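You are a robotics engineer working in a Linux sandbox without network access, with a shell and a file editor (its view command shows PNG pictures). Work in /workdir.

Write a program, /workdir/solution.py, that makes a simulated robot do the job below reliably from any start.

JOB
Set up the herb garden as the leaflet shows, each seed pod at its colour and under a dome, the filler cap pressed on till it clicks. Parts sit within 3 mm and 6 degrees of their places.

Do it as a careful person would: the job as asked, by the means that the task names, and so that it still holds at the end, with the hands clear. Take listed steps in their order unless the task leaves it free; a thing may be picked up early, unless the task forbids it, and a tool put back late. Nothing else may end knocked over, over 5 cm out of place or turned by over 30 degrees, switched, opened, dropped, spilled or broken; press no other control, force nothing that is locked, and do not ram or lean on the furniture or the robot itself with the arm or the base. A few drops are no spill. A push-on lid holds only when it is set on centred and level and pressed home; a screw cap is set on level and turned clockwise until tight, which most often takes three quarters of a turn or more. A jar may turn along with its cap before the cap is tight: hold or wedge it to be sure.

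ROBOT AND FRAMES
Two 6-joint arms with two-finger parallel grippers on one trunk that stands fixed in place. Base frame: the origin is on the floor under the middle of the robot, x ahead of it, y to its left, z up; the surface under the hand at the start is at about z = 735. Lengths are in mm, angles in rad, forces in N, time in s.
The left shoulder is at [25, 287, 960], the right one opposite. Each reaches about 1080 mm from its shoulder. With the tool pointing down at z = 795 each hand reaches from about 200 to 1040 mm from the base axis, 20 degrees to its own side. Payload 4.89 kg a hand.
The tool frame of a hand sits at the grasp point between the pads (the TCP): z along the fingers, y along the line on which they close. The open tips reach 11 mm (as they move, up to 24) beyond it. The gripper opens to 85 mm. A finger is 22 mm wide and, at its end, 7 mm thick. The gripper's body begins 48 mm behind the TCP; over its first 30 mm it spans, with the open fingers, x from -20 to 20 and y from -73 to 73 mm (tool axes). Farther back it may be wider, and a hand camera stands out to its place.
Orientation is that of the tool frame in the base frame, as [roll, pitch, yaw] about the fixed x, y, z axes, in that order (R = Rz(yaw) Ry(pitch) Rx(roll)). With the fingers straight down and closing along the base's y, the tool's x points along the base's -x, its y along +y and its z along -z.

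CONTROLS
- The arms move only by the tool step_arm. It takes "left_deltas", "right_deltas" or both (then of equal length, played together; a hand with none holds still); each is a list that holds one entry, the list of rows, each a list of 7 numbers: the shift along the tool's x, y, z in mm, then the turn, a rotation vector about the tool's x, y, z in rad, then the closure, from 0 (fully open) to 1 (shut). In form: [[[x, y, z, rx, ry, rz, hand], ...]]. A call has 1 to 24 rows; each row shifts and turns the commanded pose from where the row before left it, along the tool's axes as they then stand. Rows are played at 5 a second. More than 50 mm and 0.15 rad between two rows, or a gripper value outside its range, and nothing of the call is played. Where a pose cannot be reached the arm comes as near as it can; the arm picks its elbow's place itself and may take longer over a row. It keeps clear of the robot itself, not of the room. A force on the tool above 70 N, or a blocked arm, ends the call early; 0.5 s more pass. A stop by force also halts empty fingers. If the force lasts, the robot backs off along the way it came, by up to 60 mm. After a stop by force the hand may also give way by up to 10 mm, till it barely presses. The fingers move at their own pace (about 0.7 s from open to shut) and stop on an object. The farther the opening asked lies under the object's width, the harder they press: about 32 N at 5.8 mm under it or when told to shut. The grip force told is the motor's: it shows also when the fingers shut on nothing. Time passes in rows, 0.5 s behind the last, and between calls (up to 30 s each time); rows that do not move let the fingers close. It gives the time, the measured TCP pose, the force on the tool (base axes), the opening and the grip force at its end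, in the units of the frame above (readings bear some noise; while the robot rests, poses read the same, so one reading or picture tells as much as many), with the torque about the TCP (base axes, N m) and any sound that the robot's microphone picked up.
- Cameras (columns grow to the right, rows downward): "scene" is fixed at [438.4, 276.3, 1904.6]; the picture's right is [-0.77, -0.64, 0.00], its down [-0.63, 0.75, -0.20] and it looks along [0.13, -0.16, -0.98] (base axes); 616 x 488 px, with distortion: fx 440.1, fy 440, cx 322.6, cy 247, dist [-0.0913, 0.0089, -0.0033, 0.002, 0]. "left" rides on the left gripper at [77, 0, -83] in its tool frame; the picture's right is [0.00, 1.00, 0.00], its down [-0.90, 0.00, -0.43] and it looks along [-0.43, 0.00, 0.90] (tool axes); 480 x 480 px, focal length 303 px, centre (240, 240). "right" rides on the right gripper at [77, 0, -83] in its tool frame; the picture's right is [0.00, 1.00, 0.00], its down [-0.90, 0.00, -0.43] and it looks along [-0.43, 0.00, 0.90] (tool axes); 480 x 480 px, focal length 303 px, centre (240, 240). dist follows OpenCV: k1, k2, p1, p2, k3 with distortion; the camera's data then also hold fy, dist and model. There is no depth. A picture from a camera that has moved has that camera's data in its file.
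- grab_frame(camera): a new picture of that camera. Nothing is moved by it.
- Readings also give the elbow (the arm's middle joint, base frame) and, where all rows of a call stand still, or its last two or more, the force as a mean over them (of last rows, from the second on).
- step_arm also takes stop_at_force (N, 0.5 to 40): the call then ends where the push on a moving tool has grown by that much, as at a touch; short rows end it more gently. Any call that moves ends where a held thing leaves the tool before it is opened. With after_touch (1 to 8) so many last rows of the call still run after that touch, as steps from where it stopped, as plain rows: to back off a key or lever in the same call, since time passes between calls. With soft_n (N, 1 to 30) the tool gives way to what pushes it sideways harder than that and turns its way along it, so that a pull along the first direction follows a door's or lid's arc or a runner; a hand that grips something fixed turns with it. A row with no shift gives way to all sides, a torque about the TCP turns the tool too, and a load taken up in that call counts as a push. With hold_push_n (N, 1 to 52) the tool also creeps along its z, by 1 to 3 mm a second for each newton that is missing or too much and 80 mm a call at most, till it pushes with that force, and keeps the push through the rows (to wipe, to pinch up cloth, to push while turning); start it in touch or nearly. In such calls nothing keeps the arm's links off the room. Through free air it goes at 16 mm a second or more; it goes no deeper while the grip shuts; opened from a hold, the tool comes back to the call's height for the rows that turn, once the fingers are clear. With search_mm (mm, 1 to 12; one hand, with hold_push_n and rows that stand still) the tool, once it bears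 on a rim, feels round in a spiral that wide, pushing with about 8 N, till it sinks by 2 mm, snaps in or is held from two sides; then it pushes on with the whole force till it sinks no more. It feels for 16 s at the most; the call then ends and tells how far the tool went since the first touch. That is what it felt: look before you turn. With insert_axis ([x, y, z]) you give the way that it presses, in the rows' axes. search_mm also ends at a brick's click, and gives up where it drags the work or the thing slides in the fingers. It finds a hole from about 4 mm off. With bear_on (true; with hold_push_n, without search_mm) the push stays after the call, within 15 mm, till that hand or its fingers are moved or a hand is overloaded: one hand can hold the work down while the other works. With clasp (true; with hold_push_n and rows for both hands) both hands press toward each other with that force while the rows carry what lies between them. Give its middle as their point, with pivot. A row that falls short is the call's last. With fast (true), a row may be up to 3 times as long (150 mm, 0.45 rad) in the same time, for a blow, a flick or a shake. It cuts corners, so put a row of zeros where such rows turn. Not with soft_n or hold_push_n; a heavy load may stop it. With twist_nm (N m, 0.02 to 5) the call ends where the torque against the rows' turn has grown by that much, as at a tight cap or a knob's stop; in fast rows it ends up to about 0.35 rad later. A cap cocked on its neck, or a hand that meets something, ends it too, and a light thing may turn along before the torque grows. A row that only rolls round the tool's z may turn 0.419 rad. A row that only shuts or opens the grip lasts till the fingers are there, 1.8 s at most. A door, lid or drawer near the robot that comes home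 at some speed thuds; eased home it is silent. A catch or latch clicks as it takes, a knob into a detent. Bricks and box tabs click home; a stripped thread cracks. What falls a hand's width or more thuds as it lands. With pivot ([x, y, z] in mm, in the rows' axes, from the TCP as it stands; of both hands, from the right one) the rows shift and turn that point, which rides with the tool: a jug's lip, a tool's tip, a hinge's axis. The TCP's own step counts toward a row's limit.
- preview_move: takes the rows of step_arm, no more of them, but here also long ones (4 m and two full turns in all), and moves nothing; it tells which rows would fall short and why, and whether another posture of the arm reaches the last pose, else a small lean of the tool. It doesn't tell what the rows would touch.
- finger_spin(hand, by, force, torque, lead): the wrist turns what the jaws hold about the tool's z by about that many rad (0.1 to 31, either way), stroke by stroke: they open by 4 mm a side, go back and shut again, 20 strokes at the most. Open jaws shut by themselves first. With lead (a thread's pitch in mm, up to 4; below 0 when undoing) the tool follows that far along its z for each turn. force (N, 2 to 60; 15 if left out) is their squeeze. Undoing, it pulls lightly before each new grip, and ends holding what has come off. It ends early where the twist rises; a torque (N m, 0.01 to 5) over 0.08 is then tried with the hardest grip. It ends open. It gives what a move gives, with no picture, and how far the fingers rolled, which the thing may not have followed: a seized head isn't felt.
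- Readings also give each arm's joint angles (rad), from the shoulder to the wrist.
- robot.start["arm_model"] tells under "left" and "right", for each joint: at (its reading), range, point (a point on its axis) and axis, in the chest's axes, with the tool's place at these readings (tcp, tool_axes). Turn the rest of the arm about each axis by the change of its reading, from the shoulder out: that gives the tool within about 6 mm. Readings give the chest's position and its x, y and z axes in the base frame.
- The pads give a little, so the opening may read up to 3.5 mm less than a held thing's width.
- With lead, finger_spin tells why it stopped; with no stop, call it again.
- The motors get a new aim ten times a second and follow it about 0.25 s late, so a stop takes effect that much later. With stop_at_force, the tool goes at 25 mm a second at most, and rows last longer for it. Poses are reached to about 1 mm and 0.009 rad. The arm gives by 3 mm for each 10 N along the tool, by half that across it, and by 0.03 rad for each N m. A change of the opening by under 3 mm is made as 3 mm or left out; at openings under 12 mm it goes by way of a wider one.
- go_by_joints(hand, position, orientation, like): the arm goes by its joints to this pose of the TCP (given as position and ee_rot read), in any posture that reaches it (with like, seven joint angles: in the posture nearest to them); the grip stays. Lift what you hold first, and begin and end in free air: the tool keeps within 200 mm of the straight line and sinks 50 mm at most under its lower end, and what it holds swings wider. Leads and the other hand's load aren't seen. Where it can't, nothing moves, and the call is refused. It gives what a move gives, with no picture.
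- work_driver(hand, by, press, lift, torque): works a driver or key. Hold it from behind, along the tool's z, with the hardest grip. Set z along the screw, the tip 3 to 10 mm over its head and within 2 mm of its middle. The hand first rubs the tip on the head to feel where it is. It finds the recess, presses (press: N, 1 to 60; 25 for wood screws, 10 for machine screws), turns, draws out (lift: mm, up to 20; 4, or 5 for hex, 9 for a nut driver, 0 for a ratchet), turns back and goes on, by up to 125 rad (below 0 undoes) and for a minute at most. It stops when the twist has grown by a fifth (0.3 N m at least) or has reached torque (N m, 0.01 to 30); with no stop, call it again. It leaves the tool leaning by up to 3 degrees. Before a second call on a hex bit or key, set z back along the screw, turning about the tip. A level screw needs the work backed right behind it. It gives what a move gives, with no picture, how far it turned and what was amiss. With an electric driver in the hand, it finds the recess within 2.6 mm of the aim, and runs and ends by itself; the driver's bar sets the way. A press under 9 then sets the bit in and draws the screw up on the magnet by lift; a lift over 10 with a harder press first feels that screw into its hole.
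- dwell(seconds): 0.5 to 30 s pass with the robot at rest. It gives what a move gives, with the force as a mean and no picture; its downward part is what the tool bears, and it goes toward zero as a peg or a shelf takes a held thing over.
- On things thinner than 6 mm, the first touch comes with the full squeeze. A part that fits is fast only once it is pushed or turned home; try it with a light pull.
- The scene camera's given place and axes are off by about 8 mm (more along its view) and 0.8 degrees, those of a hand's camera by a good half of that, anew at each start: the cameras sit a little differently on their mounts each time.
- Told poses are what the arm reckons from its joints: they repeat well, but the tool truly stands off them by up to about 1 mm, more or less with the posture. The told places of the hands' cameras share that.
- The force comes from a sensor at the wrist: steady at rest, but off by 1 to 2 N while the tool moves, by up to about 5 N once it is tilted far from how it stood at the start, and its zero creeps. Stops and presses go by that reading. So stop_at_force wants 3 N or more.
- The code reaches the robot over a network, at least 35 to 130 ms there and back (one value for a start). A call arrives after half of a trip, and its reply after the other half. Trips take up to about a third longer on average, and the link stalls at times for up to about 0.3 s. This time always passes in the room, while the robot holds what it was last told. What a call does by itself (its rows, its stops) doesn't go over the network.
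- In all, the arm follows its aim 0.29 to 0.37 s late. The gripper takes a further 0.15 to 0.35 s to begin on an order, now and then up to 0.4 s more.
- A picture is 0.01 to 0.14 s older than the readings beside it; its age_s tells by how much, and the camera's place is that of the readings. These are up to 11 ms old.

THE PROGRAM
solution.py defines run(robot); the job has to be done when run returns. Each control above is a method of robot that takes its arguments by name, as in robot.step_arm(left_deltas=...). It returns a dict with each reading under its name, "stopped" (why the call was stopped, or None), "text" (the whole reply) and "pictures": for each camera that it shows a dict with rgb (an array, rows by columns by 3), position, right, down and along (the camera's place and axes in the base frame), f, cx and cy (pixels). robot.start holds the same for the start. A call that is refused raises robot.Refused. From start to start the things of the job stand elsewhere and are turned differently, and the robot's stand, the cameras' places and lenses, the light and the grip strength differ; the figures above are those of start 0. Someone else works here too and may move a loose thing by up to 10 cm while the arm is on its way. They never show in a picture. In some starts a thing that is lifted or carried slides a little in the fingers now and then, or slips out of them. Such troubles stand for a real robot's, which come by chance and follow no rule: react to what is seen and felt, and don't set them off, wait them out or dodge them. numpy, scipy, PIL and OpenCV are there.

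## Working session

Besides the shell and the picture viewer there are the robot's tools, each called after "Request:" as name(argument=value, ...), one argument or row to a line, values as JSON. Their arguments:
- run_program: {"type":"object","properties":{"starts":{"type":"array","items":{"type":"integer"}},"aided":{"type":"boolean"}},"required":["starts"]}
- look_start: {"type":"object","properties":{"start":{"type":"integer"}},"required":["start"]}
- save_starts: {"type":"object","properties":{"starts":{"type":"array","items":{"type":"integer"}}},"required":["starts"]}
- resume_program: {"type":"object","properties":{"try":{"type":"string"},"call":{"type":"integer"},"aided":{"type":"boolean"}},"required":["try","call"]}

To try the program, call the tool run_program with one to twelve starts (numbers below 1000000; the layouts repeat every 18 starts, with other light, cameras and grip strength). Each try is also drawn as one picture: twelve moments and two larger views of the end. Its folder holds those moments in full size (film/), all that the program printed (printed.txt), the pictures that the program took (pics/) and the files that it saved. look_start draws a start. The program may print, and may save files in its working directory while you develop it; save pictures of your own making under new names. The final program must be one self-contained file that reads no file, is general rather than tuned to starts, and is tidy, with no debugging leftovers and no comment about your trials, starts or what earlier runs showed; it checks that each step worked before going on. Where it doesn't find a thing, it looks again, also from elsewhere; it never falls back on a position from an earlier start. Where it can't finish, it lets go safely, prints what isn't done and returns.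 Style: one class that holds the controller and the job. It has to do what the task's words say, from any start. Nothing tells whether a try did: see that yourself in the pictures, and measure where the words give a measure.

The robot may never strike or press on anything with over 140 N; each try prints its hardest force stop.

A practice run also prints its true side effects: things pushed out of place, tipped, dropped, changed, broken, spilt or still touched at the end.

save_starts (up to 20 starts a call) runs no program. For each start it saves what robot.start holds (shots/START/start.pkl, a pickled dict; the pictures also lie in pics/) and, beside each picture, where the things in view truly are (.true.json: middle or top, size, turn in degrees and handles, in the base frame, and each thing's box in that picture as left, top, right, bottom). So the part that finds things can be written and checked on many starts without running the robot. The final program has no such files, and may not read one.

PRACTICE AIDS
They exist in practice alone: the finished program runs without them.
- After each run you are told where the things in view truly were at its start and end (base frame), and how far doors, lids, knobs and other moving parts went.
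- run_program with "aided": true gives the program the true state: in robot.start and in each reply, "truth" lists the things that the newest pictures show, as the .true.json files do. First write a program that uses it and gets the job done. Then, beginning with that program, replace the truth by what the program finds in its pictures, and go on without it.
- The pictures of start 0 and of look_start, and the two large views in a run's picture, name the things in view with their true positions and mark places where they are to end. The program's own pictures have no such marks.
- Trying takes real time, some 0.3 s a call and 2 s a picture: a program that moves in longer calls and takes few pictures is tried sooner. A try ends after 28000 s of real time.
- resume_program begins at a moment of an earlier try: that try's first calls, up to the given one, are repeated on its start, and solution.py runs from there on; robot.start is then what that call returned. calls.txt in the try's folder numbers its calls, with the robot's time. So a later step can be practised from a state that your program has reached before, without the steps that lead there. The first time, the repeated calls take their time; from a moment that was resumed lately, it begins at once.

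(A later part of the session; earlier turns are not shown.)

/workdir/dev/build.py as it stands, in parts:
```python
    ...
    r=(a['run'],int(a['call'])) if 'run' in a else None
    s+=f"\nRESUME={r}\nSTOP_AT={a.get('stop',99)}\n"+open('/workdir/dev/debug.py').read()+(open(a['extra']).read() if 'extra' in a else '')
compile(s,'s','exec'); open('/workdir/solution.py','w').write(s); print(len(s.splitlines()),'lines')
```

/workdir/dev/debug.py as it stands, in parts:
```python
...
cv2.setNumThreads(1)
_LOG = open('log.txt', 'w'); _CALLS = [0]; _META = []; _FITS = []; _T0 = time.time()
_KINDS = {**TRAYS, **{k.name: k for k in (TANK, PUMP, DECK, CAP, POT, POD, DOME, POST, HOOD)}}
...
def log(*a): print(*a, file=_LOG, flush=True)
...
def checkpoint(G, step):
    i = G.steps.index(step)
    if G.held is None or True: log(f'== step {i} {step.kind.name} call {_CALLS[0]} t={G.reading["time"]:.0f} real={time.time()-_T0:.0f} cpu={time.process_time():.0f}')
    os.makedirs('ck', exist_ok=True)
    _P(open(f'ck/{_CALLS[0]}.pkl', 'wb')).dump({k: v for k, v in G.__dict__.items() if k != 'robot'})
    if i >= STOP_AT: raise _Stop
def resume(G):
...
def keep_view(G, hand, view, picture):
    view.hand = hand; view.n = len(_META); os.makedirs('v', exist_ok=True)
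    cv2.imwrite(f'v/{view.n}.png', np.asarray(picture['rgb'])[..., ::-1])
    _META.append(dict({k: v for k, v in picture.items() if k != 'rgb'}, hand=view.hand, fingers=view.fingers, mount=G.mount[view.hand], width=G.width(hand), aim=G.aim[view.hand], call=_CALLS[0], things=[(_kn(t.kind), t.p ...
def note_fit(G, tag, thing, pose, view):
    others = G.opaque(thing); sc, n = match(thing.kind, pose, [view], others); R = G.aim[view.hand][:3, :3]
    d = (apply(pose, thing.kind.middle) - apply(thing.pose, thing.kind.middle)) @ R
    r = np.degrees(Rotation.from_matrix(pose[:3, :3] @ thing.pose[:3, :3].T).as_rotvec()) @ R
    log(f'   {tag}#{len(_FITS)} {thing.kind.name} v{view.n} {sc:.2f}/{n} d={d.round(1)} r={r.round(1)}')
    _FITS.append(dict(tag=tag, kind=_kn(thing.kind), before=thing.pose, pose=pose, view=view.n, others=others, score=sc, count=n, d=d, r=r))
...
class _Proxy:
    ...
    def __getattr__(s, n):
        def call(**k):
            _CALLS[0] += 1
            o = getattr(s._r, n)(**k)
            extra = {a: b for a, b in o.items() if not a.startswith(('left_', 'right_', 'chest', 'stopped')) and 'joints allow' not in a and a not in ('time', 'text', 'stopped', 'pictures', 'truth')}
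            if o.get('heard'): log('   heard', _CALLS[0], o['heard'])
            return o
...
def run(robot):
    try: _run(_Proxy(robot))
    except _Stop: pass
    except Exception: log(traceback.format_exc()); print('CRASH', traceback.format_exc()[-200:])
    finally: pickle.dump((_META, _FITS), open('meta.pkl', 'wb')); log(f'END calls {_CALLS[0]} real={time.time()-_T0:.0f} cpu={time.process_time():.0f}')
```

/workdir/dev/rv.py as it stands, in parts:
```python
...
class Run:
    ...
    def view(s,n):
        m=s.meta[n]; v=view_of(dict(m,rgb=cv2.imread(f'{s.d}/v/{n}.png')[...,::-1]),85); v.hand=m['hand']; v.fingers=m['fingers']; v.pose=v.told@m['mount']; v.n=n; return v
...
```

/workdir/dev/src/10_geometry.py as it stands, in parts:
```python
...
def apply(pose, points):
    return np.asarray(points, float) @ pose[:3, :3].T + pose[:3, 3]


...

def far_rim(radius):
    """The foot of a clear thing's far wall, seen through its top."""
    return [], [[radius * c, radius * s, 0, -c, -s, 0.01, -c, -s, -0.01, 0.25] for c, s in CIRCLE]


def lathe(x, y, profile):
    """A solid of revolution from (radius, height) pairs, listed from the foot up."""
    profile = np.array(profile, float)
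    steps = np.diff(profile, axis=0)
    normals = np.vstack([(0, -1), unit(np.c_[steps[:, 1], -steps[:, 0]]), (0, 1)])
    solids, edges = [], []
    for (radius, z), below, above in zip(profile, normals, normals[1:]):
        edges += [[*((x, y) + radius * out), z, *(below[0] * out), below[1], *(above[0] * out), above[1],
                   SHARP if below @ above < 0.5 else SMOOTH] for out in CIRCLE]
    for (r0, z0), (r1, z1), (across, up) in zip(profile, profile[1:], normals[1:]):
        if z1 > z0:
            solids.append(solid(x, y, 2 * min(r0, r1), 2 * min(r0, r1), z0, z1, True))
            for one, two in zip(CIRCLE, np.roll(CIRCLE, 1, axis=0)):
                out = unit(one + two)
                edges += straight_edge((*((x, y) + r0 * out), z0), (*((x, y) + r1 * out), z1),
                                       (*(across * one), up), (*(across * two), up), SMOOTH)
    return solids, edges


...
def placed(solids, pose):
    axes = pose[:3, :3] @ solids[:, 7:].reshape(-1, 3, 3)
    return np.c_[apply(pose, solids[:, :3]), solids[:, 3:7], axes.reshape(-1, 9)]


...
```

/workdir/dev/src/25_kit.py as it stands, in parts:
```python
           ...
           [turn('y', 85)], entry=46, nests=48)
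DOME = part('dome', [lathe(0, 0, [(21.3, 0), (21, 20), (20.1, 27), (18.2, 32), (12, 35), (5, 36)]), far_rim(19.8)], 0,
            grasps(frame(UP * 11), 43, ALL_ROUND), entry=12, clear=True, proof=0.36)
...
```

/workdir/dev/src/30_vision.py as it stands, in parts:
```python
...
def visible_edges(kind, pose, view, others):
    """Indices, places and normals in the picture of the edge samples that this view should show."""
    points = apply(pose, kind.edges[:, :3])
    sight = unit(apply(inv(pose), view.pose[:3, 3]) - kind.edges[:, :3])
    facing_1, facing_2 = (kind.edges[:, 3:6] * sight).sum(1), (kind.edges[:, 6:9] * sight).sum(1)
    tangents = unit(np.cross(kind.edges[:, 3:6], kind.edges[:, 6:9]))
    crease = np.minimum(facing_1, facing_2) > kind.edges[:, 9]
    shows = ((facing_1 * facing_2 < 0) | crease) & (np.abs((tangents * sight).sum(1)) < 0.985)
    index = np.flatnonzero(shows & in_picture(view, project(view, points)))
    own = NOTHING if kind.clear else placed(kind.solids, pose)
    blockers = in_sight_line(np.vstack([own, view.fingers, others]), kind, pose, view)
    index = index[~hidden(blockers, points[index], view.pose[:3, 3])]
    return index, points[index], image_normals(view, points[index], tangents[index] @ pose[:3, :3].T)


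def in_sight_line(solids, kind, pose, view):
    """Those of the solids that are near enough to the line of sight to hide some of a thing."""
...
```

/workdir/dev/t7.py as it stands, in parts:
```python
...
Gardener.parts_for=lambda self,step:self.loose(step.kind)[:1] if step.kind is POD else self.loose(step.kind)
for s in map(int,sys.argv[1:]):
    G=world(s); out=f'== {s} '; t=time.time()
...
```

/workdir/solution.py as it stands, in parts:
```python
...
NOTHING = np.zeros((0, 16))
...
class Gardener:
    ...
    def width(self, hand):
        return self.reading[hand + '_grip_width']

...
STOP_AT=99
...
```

```bash
cd /workdir/dev; python - <<'E'
def sub(f,a,b):
    s=open(f).read(); assert a in s,(f,a); open(f,'w').write(s.replace(a,b))
sub('src/25_kit.py',"[(21.3, 0), (21, 20), (20.1, 27), (18.2, 32), (12, 35), (5, 36)]), far_rim(19.8)]","[(20.9, 0), (20.7, 20), (20, 27), (18.3, 32), (12, 35), (5, 36)])]")
s=open('src/10_geometry.py').read(); a=s.index('def far_rim'); b=s.index('def lathe('); open('src/10_geometry.py','w').write(s[:a]+s[b:])
sub('src/30_vision.py','''    own = NOTHING if kind.clear else placed(kind.solids, pose)
    blockers = in_sight_line(np.vstack([own, view.fingers, others]), kind, pose, view)
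''','''    blockers = in_sight_line(np.vstack([placed(kind.solids, pose), view.fingers, others]), kind, pose, view)
''')
sub('debug.py',"            if o.get('heard')","            if n == 'grab_frame': _TRUTH[:] = o.get('truth') or []\n            if o.get('heard')")
sub('debug.py',"_META = [];","_META = []; _TRUTH = [];")
sub('debug.py',"width=G.width(hand),","width=G.width(hand), truth=list(_TRUTH),")
sub('debug.py',"""    log(f'   {tag}#{len(_FITS)} {thing.kind.name} v{view.n} {sc:.2f}/{n} d={d.round(1)} r={r.round(1)}')""","""    tr = ''
    if tag in ('same', 'confirm'):
        c = apply(pose, thing.kind.middle); near = [t for t in _TRUTH if t['name'][-3:] == thing.kind.name[-3:] and norm(t['centre'] - c) < 30]
        if near: t = min(near, key=lambda t: norm(t['centre'] - c)); tr = f" TRUE d={((t['centre'] - c) @ R).round(1)} t{t['tilt']}"
    log(f'   {tag}#{len(_FITS)} {thing.kind.name} v{view.n} {sc:.2f}/{n} d={d.round(1)} r={r.round(1)}{tr}')""")
sub('debug.py',"    if i >= STOP_AT","    pickle.dump((_META, _FITS), open('meta.pkl', 'wb'))\n    if i >= STOP_AT")
E
python build.py; timeout 500 python - <<'E' 2>&1 | tail -20
exec(open('t7.py').read().replace("for s in map(int,sys.argv[1:])","for s in (6,)"))
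E
python -m pyflakes /workdir/solution.py 2>&1 | head
```

```text
1574 lines
== 6 5 4 2 3 4 5 3 3 7 6 6 6 6 6 3 2 1 2 2 5  7s
python3.13: No module named pyflakes
```

Request:
run_program(
  starts=[6,1],
  aided=true,
)

```text
start 6: the program ran to its end; ended at 498 s after 235 calls; force stops 0; side effects: garden cap is still touched; picture: runs/009_start6/film.png
truly, at the start (base frame, mm): herb garden tank middle [608.0, 44.0, 773.0], turned -96.0 degrees; water pump middle [457.0, 339.0, 761.0], turned 91.0 degrees; planting deck middle [686.0, 357.0, 751.0], turned -92.0 degrees; net pot middle [572.0, 466.0, 765.0], turned -92.0 degrees; basil seed pod middle [570.0, -318.0, 769.0], turned -90.0 degrees; sprouting dome middle [508.0, -159.0, 757.0], turned -90.0 degrees; net pot middle [570.0, 413.0, 765.0], turned -92.0 degrees; chives seed pod middle [570.0, -159.0, 769.0], turned -90.0 degrees; sprouting dome middle [472.0, -212.0, 757.0], turned -90.0 degrees; net pot middle [480.0, 399.0, 765.0], turned -75.0 degrees; dill seed pod middle [570.0, -265.0, 769.0], turned -90.0 degrees; sprouting dome middle [508.0, -265.0, 757.0], turned -90.0 degrees; net pot middle [567.0, 308.0, 765.0], turned -92.0 degrees; mint seed pod middle [570.0, -370.0, 769.0], turned -90.0 degrees; sprouting dome middle [472.0, -318.0, 757.0], turned -90.0 degrees; net pot middle [565.0, 255.0, 765.0], turned -92.0 degrees
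truly, at the end (base frame, mm): herb garden tank middle [608.0, 44.0, 773.0], turned -96.0 degrees; water pump middle [626.0, 42.0, 766.0], turned 84.0 degrees; planting deck middle [383.0, -392.0, 1148.0], turned -77.0 degrees; net pot middle [572.0, 466.0, 765.0], turned -92.0 degrees; basil seed pod middle [570.0, -318.0, 769.0], turned -90.0 degrees; sprouting dome middle [508.0, -159.0, 757.0], turned -90.0 degrees; net pot middle [570.0, 413.0, 765.0], turned -92.0 degrees; chives seed pod middle [570.0, -159.0, 769.0], turned -90.0 degrees; sprouting dome middle [472.0, -212.0, 757.0], turned -90.0 degrees; net pot middle [480.0, 399.0, 765.0], turned -75.0 degrees; dill seed pod middle [570.0, -265.0, 769.0], turned -90.0 degrees; sprouting dome middle [508.0, -265.0, 757.0], turned -90.0 degrees; net pot middle [567.0, 308.0, 765.0], turned -92.0 degrees; mint seed pod middle [570.0, -370.0, 769.0], turned -90.0 degrees; sprouting dome middle [472.0, -318.0, 757.0], turned -90.0 degrees; net pot middle [565.0, 255.0, 765.0], turned -92.0 degrees
Stopped: the filler cap did not go down into its place. Not done: deck, filler cap, net pot, net pot, net pot, net pot, net pot, seed pod, seed pod, seed pod, seed pod, seed pod, dome, dome, dome, dome, dome, lamp post, lamp hood

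start 1: the program ran to its end; ended at 408 s after 186 calls; force stops 0; side effects: garden cap is still touched; picture: runs/009_start1/film.png
truly, at the start (base frame, mm): herb garden tank middle [699.0, -7.0, 773.0], turned 173.0 degrees; water pump middle [637.0, 356.0, 761.0], turned -4.0 degrees; planting deck middle [849.0, 304.0, 751.0], turned -91.0 degrees; net pot middle [735.0, 413.0, 765.0], turned -91.0 degrees; basil seed pod middle [722.0, -385.0, 769.0], turned -88.0 degrees; sprouting dome middle [654.0, -229.0, 757.0], turned -88.0 degrees; net pot middle [734.0, 360.0, 765.0], turned -91.0 degrees; chives seed pod middle [716.0, -227.0, 769.0], turned -88.0 degrees; sprouting dome middle [620.0, -283.0, 757.0], turned -88.0 degrees; net pot middle [732.0, 307.0, 765.0], turned -91.0 degrees; dill seed pod middle [720.0, -332.0, 769.0], turned -88.0 degrees; sprouting dome middle [658.0, -335.0, 757.0], turned -88.0 degrees; net pot middle [618.0, 410.0, 765.0], turned 89.0 degrees; mint seed pod middle [725.0, -438.0, 769.0], turned -88.0 degrees; sprouting dome middle [625.0, -389.0, 757.0], turned -88.0 degrees; net pot middle [730.0, 202.0, 765.0], turned -91.0 degrees
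truly, at the end (base frame, mm): herb garden tank middle [699.0, -7.0, 773.0], turned 173.0 degrees; water pump middle [697.0, -26.0, 766.0], turned -7.0 degrees; planting deck middle [528.0, -414.0, 1146.0], turned 172.0 degrees; net pot middle [735.0, 413.0, 765.0], turned -91.0 degrees; basil seed pod middle [722.0, -385.0, 769.0], turned -88.0 degrees; sprouting dome middle [654.0, -229.0, 757.0], turned -88.0 degrees; net pot middle [734.0, 360.0, 765.0], turned -91.0 degrees; chives seed pod middle [716.0, -227.0, 769.0], turned -88.0 degrees; sprouting dome middle [620.0, -283.0, 757.0], turned -88.0 degrees; net pot middle [732.0, 307.0, 765.0], turned -91.0 degrees; dill seed pod middle [720.0, -332.0, 769.0], turned -88.0 degrees; sprouting dome middle [658.0, -335.0, 757.0], turned -88.0 degrees; net pot middle [618.0, 410.0, 765.0], turned 89.0 degrees; mint seed pod middle [725.0, -438.0, 769.0], turned -88.0 degrees; sprouting dome middle [625.0, -389.0, 757.0], turned -88.0 degrees; net pot middle [730.0, 202.0, 765.0], turned -91.0 degrees
Stopped: the left hand was stopped on its way. Not done: deck, filler cap, net pot, net pot, net pot, net pot, net pot, seed pod, seed pod, seed pod, seed pod, seed pod, dome, dome, dome, dome, dome, lamp post, lamp hood
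```

```bash
cd /workdir; grep -v 'found' runs/009_start6/log.txt | cut -c1-420 | head -100
```

```text
   pads [ 6.53 -1.56 -3.1 ] [ 0.92 84.  ]
   mount [-2.82  1.12 -0.96] 651
   pads [-0.89 -1.77 -2.95] [ 0.92 84.  ]
   mount [-2.72  1.17 -1.56] 732
== step 0 pump call 32 t=58 real=88 cpu=25
   plan pump(456.5,339.9,739.4 y91.4 t0.0)  left c5 (3,2) w40 o49/56 lean 0/0
   register v16 0.58/1889 d=[ 0.6 -1.2 -0.9] yaw 0.07
== step 0 pump call 39 t=96 real=124 cpu=25
   plan pump(456.5,339.9,739.4 y91.4 t0.0)  left c5 (3,2) w40 o49/56 lean 0/0
   confirm#0 pump v17 0.45/142 d=[ 0.1 -0.8 -0. ] r=[-0.   0.  -0.8] TRUE d=[-0.5 -0.1  0.1] t0
   grip True 40.0 38.9 [0.1 0.3 0. ]
   same#1 pump v18 0.31/124 d=[0. 0. 0.] r=[0. 0. 0.] TRUE d=[-0.5  0.5  0.1] t0
   refined#2 pump v18 0.32/124 d=[0.2 0.  0. ] r=[0. 0. 0.]
   slid#3 pump v18 0.51/106 d=[-2.2  0.   2.7] r=[-0.  3.  0.]
   same#4 pump v19 0.43/121 d=[0. 0. 0.] r=[0. 0. 0.] TRUE d=[ 1.3  0.5 -1.7] t3
   refined#5 pump v19 0.43/122 d=[-0.1  0.   0. ] r=[0. 0. 0.]
   slid#6 pump v19 0.53/116 d=[-1.8 -0.1  1.5] r=[ 0.  -1.7  0. ]
   register v19 0.58/241 d=[ 0.1 -0.2 -0.2] yaw -0.34
   aim [ 0.33  0.01 24.79] 40.0
   same#7 pump v20 0.39/121 d=[0. 0. 0.] r=[0. 0. 0.] TRUE d=[ 1.6  0.8 -2.9] t3
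   refined#8 pump v20 0.39/121 d=[-0.  0.  0.] r=[0. 0. 0.]
   slid#9 pump v20 0.49/116 d=[-1.8 -0.3  1.7] r=[-0.  -1.6  0. ]
   register v20 0.56/157 d=[-0.1 -0.4  0.3] yaw 0.25
   aim [ 1.24 -0.04 14.28] 40.0
   touch True -1.0 [-0.5  0.2  0.1] [-0.05, -0.04, 0.01]
   sits#10 pump 0 v21x1 0.49/126 d=[-0.1 -1.  -0. ] y0.2 t0.0 
== step 1 deck call 55 t=123 real=163 cpu=26
   plan deck(686.2,356.8,739.4 y-92.0 t0.0)  left c4 (2,2) w26 o42/42 lean 0/0
   register v24 0.53/2122 d=[0.1 0.6 0.1] yaw 0.17
   sits#11 pump 0 v24x3 0.45/329 d=[-0.3 -0.7 -0.9] y-0.3 t0.0 
== step 1 deck call 61 t=134 real=175 cpu=26
   plan deck(686.2,356.8,739.4 y-92.0 t0.0)  left c4 (2,2) w26 o42/42 lean 0/0
   confirm#12 deck v25 0.66/504 d=[ 0.3 -0.7 -0. ] r=[-0.  0. -0.] TRUE d=[-0.1  0.9  0.1] t0
   grip True 25.9 32.8 [-0.4  0.9  0.5]
   same#13 deck v26 0.39/320 d=[0. 0. 0.] r=[0. 0. 0.] TRUE d=[-0.1  0.3  0. ] t0
   refined#14 deck v26 0.61/317 d=[ 0.5 -0.1 -0.7] r=[-0.1 -0.6 -0.1]
   slid#15 deck v26 0.61/317 d=[ 0.5 -0.1 -0.7] r=[-0.  -0.7 -0.1]
   same#16 deck v27 0.70/317 d=[0. 0. 0.] r=[0. 0. 0.] TRUE d=[-0.3  0.8  0.4] t1
   refined#17 deck v27 0.71/317 d=[-0.   0.1  0.2] r=[ 0.   0.1 -0. ]
   slid#18 deck v27 0.71/317 d=[-0.   0.1  0.2] r=[ 0.   0.1 -0. ]
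   register v27 0.84/35 d=[-0.7 -0.   0.1] yaw -0.14
   aim [-0.11 -0.37 21.91] 25.9
   touch True 0.9 [-0.3 -0.2 -0.3] [-0.15, -0.14, 0.04]
   sits#19 deck 1 v28x1 0.71/507 d=[-0.1  0.7  0. ] y-0.0 t0.0 
== step 2 filler cap call 75 t=160 real=212 cpu=27
   plan filler cap(459.2,277.8,739.4 y0.8 t0.0)  left c2 (2,1) w33 o49/49 lean 0/0
   register v31 0.66/2728 d=[1.  0.4 0.5] yaw -0.02
   sits#20 pump 0 v31x3 0.00/0 d=[-0.3 -0.7 -0.9] y-0.3 t0.0 BAD
   sits#21 deck 1 v31x3 0.70/1619 d=[-0.1 -0.   0.1] y-0.0 t0.2 
== step 2 filler cap call 81 t=171 real=224 cpu=28
   plan filler cap(459.2,277.8,739.4 y0.8 t0.0)  left c2 (2,1) w33 o49/49 lean 0/0
   confirm#22 filler cap v32 0.82/57 d=[ 0.4 -0.8 -0. ] r=[-0.   0.  -0.8]
   grip True 32.8 39.5 [-0.3  0.  -0.2]
   same#23 filler cap v33 0.71/41 d=[0. 0. 0.] r=[0. 0. 0.]
   refined#24 filler cap v33 0.73/41 d=[ 0.1 -0.   0. ] r=[0. 0. 0.]
   slid#25 filler cap v33 0.69/26 d=[-0.1 -0.   0.3] r=[ 0.  -0.4  0. ]
   same#26 filler cap v34 0.56/41 d=[0. 0. 0.] r=[0. 0. 0.]
   refined#27 filler cap v34 0.65/41 d=[ 0.3 -0.  -0. ] r=[0. 0. 0.]
   slid#28 filler cap v34 0.80/40 d=[-0.2  0.   1. ] r=[ 0.  -3.2 -0. ]
   register v34 0.63/465 d=[-0.1 -0.4 -0.2] yaw 0.01
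   aim [ 0.6   0.68 22.12] 32.8
   same#29 filler cap v35 0.57/41 d=[0. 0. 0.] r=[0. 0. 0.]
   refined#30 filler cap v35 0.64/41 d=[ 0.3 -0.   0. ] r=[0. 0. 0.]
   slid#31 filler cap v35 0.81/40 d=[-0.3  0.   1.1] r=[ 0.  -3.2  0. ]
   register v35 0.65/401 d=[-0.3  0.2  0. ] yaw 0.01
   aim [ 0.2  -0.39 11.77] 32.8
   same#32 filler cap v36 0.81/40 d=[0. 0. 0.] r=[0. 0. 0.]
   refined#33 filler cap v36 0.81/40 d=[ 0. -0. -0.] r=[0. 0. 0.]
   slid#34 filler cap v36 0.81/40 d=[ 0. -0. -0.] r=[0.  0.2 0. ]
   register v36 0.65/422 d=[ 0.2  0.  -0.1] yaw -0.03
   aim [-0.91 -0.01 12.88] 32.8
   touch True -7.7 [-0.1  0.1 -0.2] [0.01, -0.03, 0.01]
   cap#35 filler cap v37 0.78/46 d=[0.  0.  5.2] r=[0. 0. 0.]
   press 0.0 -0.8 [-0.3  0.3  0.1] 
   press 2.5 -2.4 [-0.4  0.2 -0.6] 
   press 5.0 -5.6 [-0.1 -0.2 -0.3] 
   press 7.5 -6.5 [-0.2  0.4  2.1] 
   press 10.0 -6.7 [-1.6  1.   8.3] 
   press 12.5 -6.8 [-2.6 -0.2 12.3] 
   press 15.0 -6.9 [-3.7  1.8 16.7] 
   press 17.5 -7.0 [-2.   0.5 22. ] 
   heard 110 snap
   press 20.0 -7.9 [-5.4  3.  25.6] snap
   sits#36 filler cap 2 v38x1 0.50/57 d=[ 0.2 -0.3  0. ] y0.6 t0.2 
== step 3 net pot call 113 t=223 real=302 cpu=29
   plan net pot(480.7,399.1,739.4 y-1.3 t0.0)  left c5 (2,3) w38 o54/54 lean 12/12
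   register v41 0.65/2569 d=[0.3 0.3 0.2] yaw 0.03
   sits#37 pump 0 v41x3 0.00/0 d=[-0.3 -0.7 -0.9] y-0.3 t0.0 BAD
   sits#38 deck 1 v41x3 0.69/1361 d=[-0.3  0.1  0.3] y0.0 t0.1 
   sits#39 filler cap 2 v41x3 0.81/165 d=[ 0.4 -0.5 -5.6] y0.2 t0.2 BAD
   LOST filler cap (631.6,41.9,825.1 y-95.7 t0.2)
   MISHAP the filler cap does not sit right
== step 2 filler cap call 119 t=233 real=314 cpu=29
== step 2 filler cap call 129 t=250 real=332 cpu=31
   plan filler cap(631.8,41.7,819.5 y-95.4 t1.7)  right c1 (1,1) w33 o49/49 lean 2/0
   register v49 0.62/2468 d=[-0.9  0.3 -0.5] yaw 0.04
   sits#40 pump 0 v49x3 0.00/0 d=[-0.3 -0.7 -0.9] y-0.3 t0.0 BAD
   sits#41 deck 1 v49x3 0.64/1367 d=[-0.4  0.2  0.4] y0.0 t0.3 
== step 2 filler cap call 136 t=267 real=350 cpu=31
   plan filler cap(631.8,41.7,819.5 y-95.4 t1.7)  right c1 (1,1) w33 o49/49 lean 2/0
```

```bash
cd /workdir; grep -v 'found\|refined\|sits.*pump 0 v.*/0 ' runs/009_start1/log.txt | cut -c1-200 | awk 'NR>4 && NR<72'; echo; grep 'stop:\|MISHAP\|search\|SHORT' runs/009_start*/log.txt | cut -c1-520 | head -14
```

```text
== step 0 pump call 32 t=62 real=92 cpu=26
   plan pump(636.7,356.1,739.1 y175.6 t0.0)  left c9 (5,4) w40 o56/56 lean 24/24
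   register v16 0.61/1649 d=[-0.9 -0.2 -1.5] yaw 0.10
== step 0 pump call 39 t=101 real=129 cpu=26
   plan pump(636.7,356.1,739.1 y175.6 t0.0)  left c9 (5,4) w40 o56/56 lean 24/24
   confirm#0 pump v17 0.46/118 d=[ 0.8 -0.2 -0.3] r=[-0.9  0.  -2.1] TRUE d=[-0.9  0.5  0.2] t0
   grip True 40.0 39.9 [-1.6 -0.5  4.3]
   same#1 pump v18 0.32/82 d=[0. 0. 0.] r=[0. 0. 0.] TRUE d=[-0.   0.5 -0.2] t0
   slid#3 pump v18 0.50/82 d=[-2.4  0.1  3.4] r=[-0.  2.  0.]
   same#4 pump v19 0.36/119 d=[0. 0. 0.] r=[0. 0. 0.] TRUE d=[-1.2  0.7 -0. ] t0
   slid#6 pump v19 0.59/116 d=[-2.7  0.2  3.3] r=[-0.   0.4 -0. ]
   register v19 0.55/235 d=[-0.3 -0.6 -0.5] yaw 0.13
   aim [11.99 -0.06 19.07] 40.0
   same#7 pump v20 0.53/116 d=[0. 0. 0.] r=[0. 0. 0.] TRUE d=[ 2.2  1.1 -4.1] t0
   slid#9 pump v20 0.55/116 d=[-0.5  0.   0.3] r=[ 0.  -0.9 -0. ]
   register v20 0.59/222 d=[ 0.  -0.1 -0. ] yaw -0.01
   aim [ 6.08  0.09 13.71] 40.0
   touch True -0.0 [-0.5 -2.6 -0.4] [-0.19, -0.18, 0.14]
   sits#10 pump 0 v21x1 0.51/125 d=[-0.1 -1.2  0. ] y4.3 t0.0 
== step 1 deck call 56 t=134 real=175 cpu=27
   plan deck(848.5,303.9,739.1 y-91.5 t0.0)  left c4 (2,2) w26 o42/42 lean 0/0
   register v24 0.57/1912 d=[0.2 1.  0.4] yaw 0.03
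   sits#11 pump 0 v24x3 0.46/352 d=[ 0.3 -0.7  0.8] y1.2 t0.0 
== step 1 deck call 62 t=147 real=189 cpu=28
   plan deck(848.5,303.9,739.1 y-91.5 t0.0)  left c4 (2,2) w26 o42/42 lean 0/0
   confirm#12 deck v25 0.76/508 d=[-0.1 -0.1  0. ] r=[-0.  0. -0.] TRUE d=[-0.4  0.2 -0.2] t0
   grip True 26.0 33.6 [0.8 0.  1.3]
   same#13 deck v26 0.60/325 d=[0. 0. 0.] r=[0. 0. 0.] TRUE d=[-0.3  0.4 -0.4] t0
   slid#15 deck v26 0.76/325 d=[ 0.2 -0.1  0.4] r=[-0.2 -0.2 -0.1]
   same#16 deck v27 0.82/325 d=[0. 0. 0.] r=[0. 0. 0.] TRUE d=[-0.6  1.1 -0.3] t0
   slid#18 deck v27 0.84/325 d=[ 0.  -0.   0.3] r=[ 0.  -0.1 -0. ]
   register v27 0.83/37 d=[-0.2 -0.1 -0.6] yaw 0.24
   aim [-0.69 -0.16 22.18] 26.0
   touch True 7.6 [-0.9  0.3  1.5] [-0.09, -0.06, 0.0]
   stop: stopped in row 3 (left hand): it sank and bears again, or is held from two sides; the commanded pose is now the measured one [0.3 0.6 0.9]
   search [-0.29  0.48 -1.08] [0.3 0.6 0.9] stopped in row 3 (left hand): it sank and bears again, or is held from two sides; the commanded pose is now the measured one ['time: 175.7', 'the left tool 
   sits#19 deck 1 v28x1 0.63/516 d=[-0.3 -0.1  0. ] y-0.3 t0.0 
== step 2 filler cap call 78 t=182 real=242 cpu=28
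   plan filler cap(612.4,227.1,739.1 y-1.0 t0.0)  left c5 (4,1) w33 o49/49 lean 12/12
   register v31 0.69/2368 d=[ 0.3 -0.1  1.8] yaw -0.37
   sits#21 deck 1 v31x3 0.73/1469 d=[-0.1 -0.   0.1] y-0.0 t0.3 
== step 2 filler cap call 84 t=195 real=256 cpu=29
   plan filler cap(612.4,227.1,739.1 y-1.0 t0.0)  left c5 (4,1) w33 o49/49 lean 12/12
   confirm#22 filler cap v32 0.82/52 d=[ 0.2 -0.5 -0.1] r=[0.2 0.  0.8]
   grip True 32.4 40.7 [ 0.4 -0.3  0.6]
   same#23 filler cap v33 0.49/28 d=[0. 0. 0.] r=[0. 0. 0.]
   slid#25 filler cap v33 0.73/26 d=[-1.3  0.1  2.7] r=[ 0.  -5.   0.1]
   same#26 filler cap v34 0.73/41 d=[0. 0. 0.] r=[0. 0. 0.]
   slid#28 filler cap v34 0.73/41 d=[-0.1  0.   0.1] r=[ 0.  -0.2  0. ]
   register v34 0.65/504 d=[ 0.7  0.  -1.1] yaw 0.12
   aim [ 2.61  1.66 17.51] 32.4
   same#29 filler cap v35 0.76/41 d=[0. 0. 0.] r=[0. 0. 0.]
   slid#31 filler cap v35 0.76/41 d=[-0.  0. -0.] r=[ 0.  -0.2  0. ]
   register v35 0.66/473 d=[ 0.  -0.1 -0.1] yaw -0.03
   aim [ 2.35 -0.05 13.59] 32.4
   same#32 filler cap v36 0.74/41 d=[0. 0. 0.] r=[0. 0. 0.]
   slid#34 filler cap v36 0.75/41 d=[-0.1  0.   0. ] r=[ 0.  -0.2  0. ]
   register v36 0.66/464 d=[ 0.1 -0.  -0.2] yaw 0.00
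   aim [ 1.18 -0.05 12.77] 32.4
   touch True -7.1 [ 0.  -0.1  1.2] [0.03, 0.03, 0.03]
   cap#35 filler cap v37 0.43/43 d=[-0.  0. -5.] r=[0. 0. 0.]
   press 0.0 0.6 [ 0.2 -0.1  0.4] 
   press 2.5 -2.4 [ 0.5 -0.3  0.7] 
   press 5.0 -4.6 [ 0.4 -0.4  0.5] 
   press 7.5 -5.8 [-0.3  0.4  3.1] 
   press 10.0 -6.0 [-1.4  0.8  8. ] 
   press 12.5 -6.1 [-1.1 -0.7 11.7] 

runs/009_start1/log.txt:   stop: stopped in row 3 (left hand): it sank and bears again, or is held from two sides; the commanded pose is now the measured one [0.3 0.6 0.9]
runs/009_start1/log.txt:   search [-0.29  0.48 -1.08] [0.3 0.6 0.9] stopped in row 3 (left hand): it sank and bears again, or is held from two sides; the commanded pose is now the measured one ['time: 175.7', 'the left tool went since the first touch: [1.0, 0.0, -6.4]', 'stopped in row 3 (left hand): it sank and bears again, or is held from two sides; the commanded pose is now the measured one']
runs/009_start1/log.txt:   MISHAP the filler cap does not sit right
runs/009_start1/log.txt:   SHORT (430.0,560.0,1175.0 y180.0 t180.0) (428.2,554.4,1189.1 y-180.0 t178.5) time: 262.1
runs/009_start1/log.txt:   MISHAP the left hand was stopped on its way
runs/009_start1/log.txt:   MISHAP the tank is not where it was
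runs/009_start1/log.txt:   SHORT (691.5,84.3,990.0 y180.0 t147.0) (693.2,89.9,979.3 y-179.0 t147.4) time: 319.4
runs/009_start1/log.txt:   MISHAP the left hand was stopped on its way
runs/009_start1/log.txt:   MISHAP the deck does not sit right
runs/009_start1/log.txt:   SHORT (430.0,560.0,1175.0 y180.0 t180.0) (428.1,554.9,1188.5 y-179.9 t178.5) time: 345.9
runs/009_start1/log.txt:   MISHAP the left hand was stopped on its way
runs/009_start1/log.txt:   SHORT (691.1,84.9,990.0 y180.0 t147.0) (692.9,89.7,979.2 y-178.8 t147.2) time: 350.5
runs/009_start1/log.txt:   MISHAP the left hand was stopped on its way
runs/009_start1/log.txt:   SHORT (430.0,560.0,1175.0 y180.0 t180.0) (427.9,555.3,1187.7 y-179.8 t178.7) time: 365.9
```

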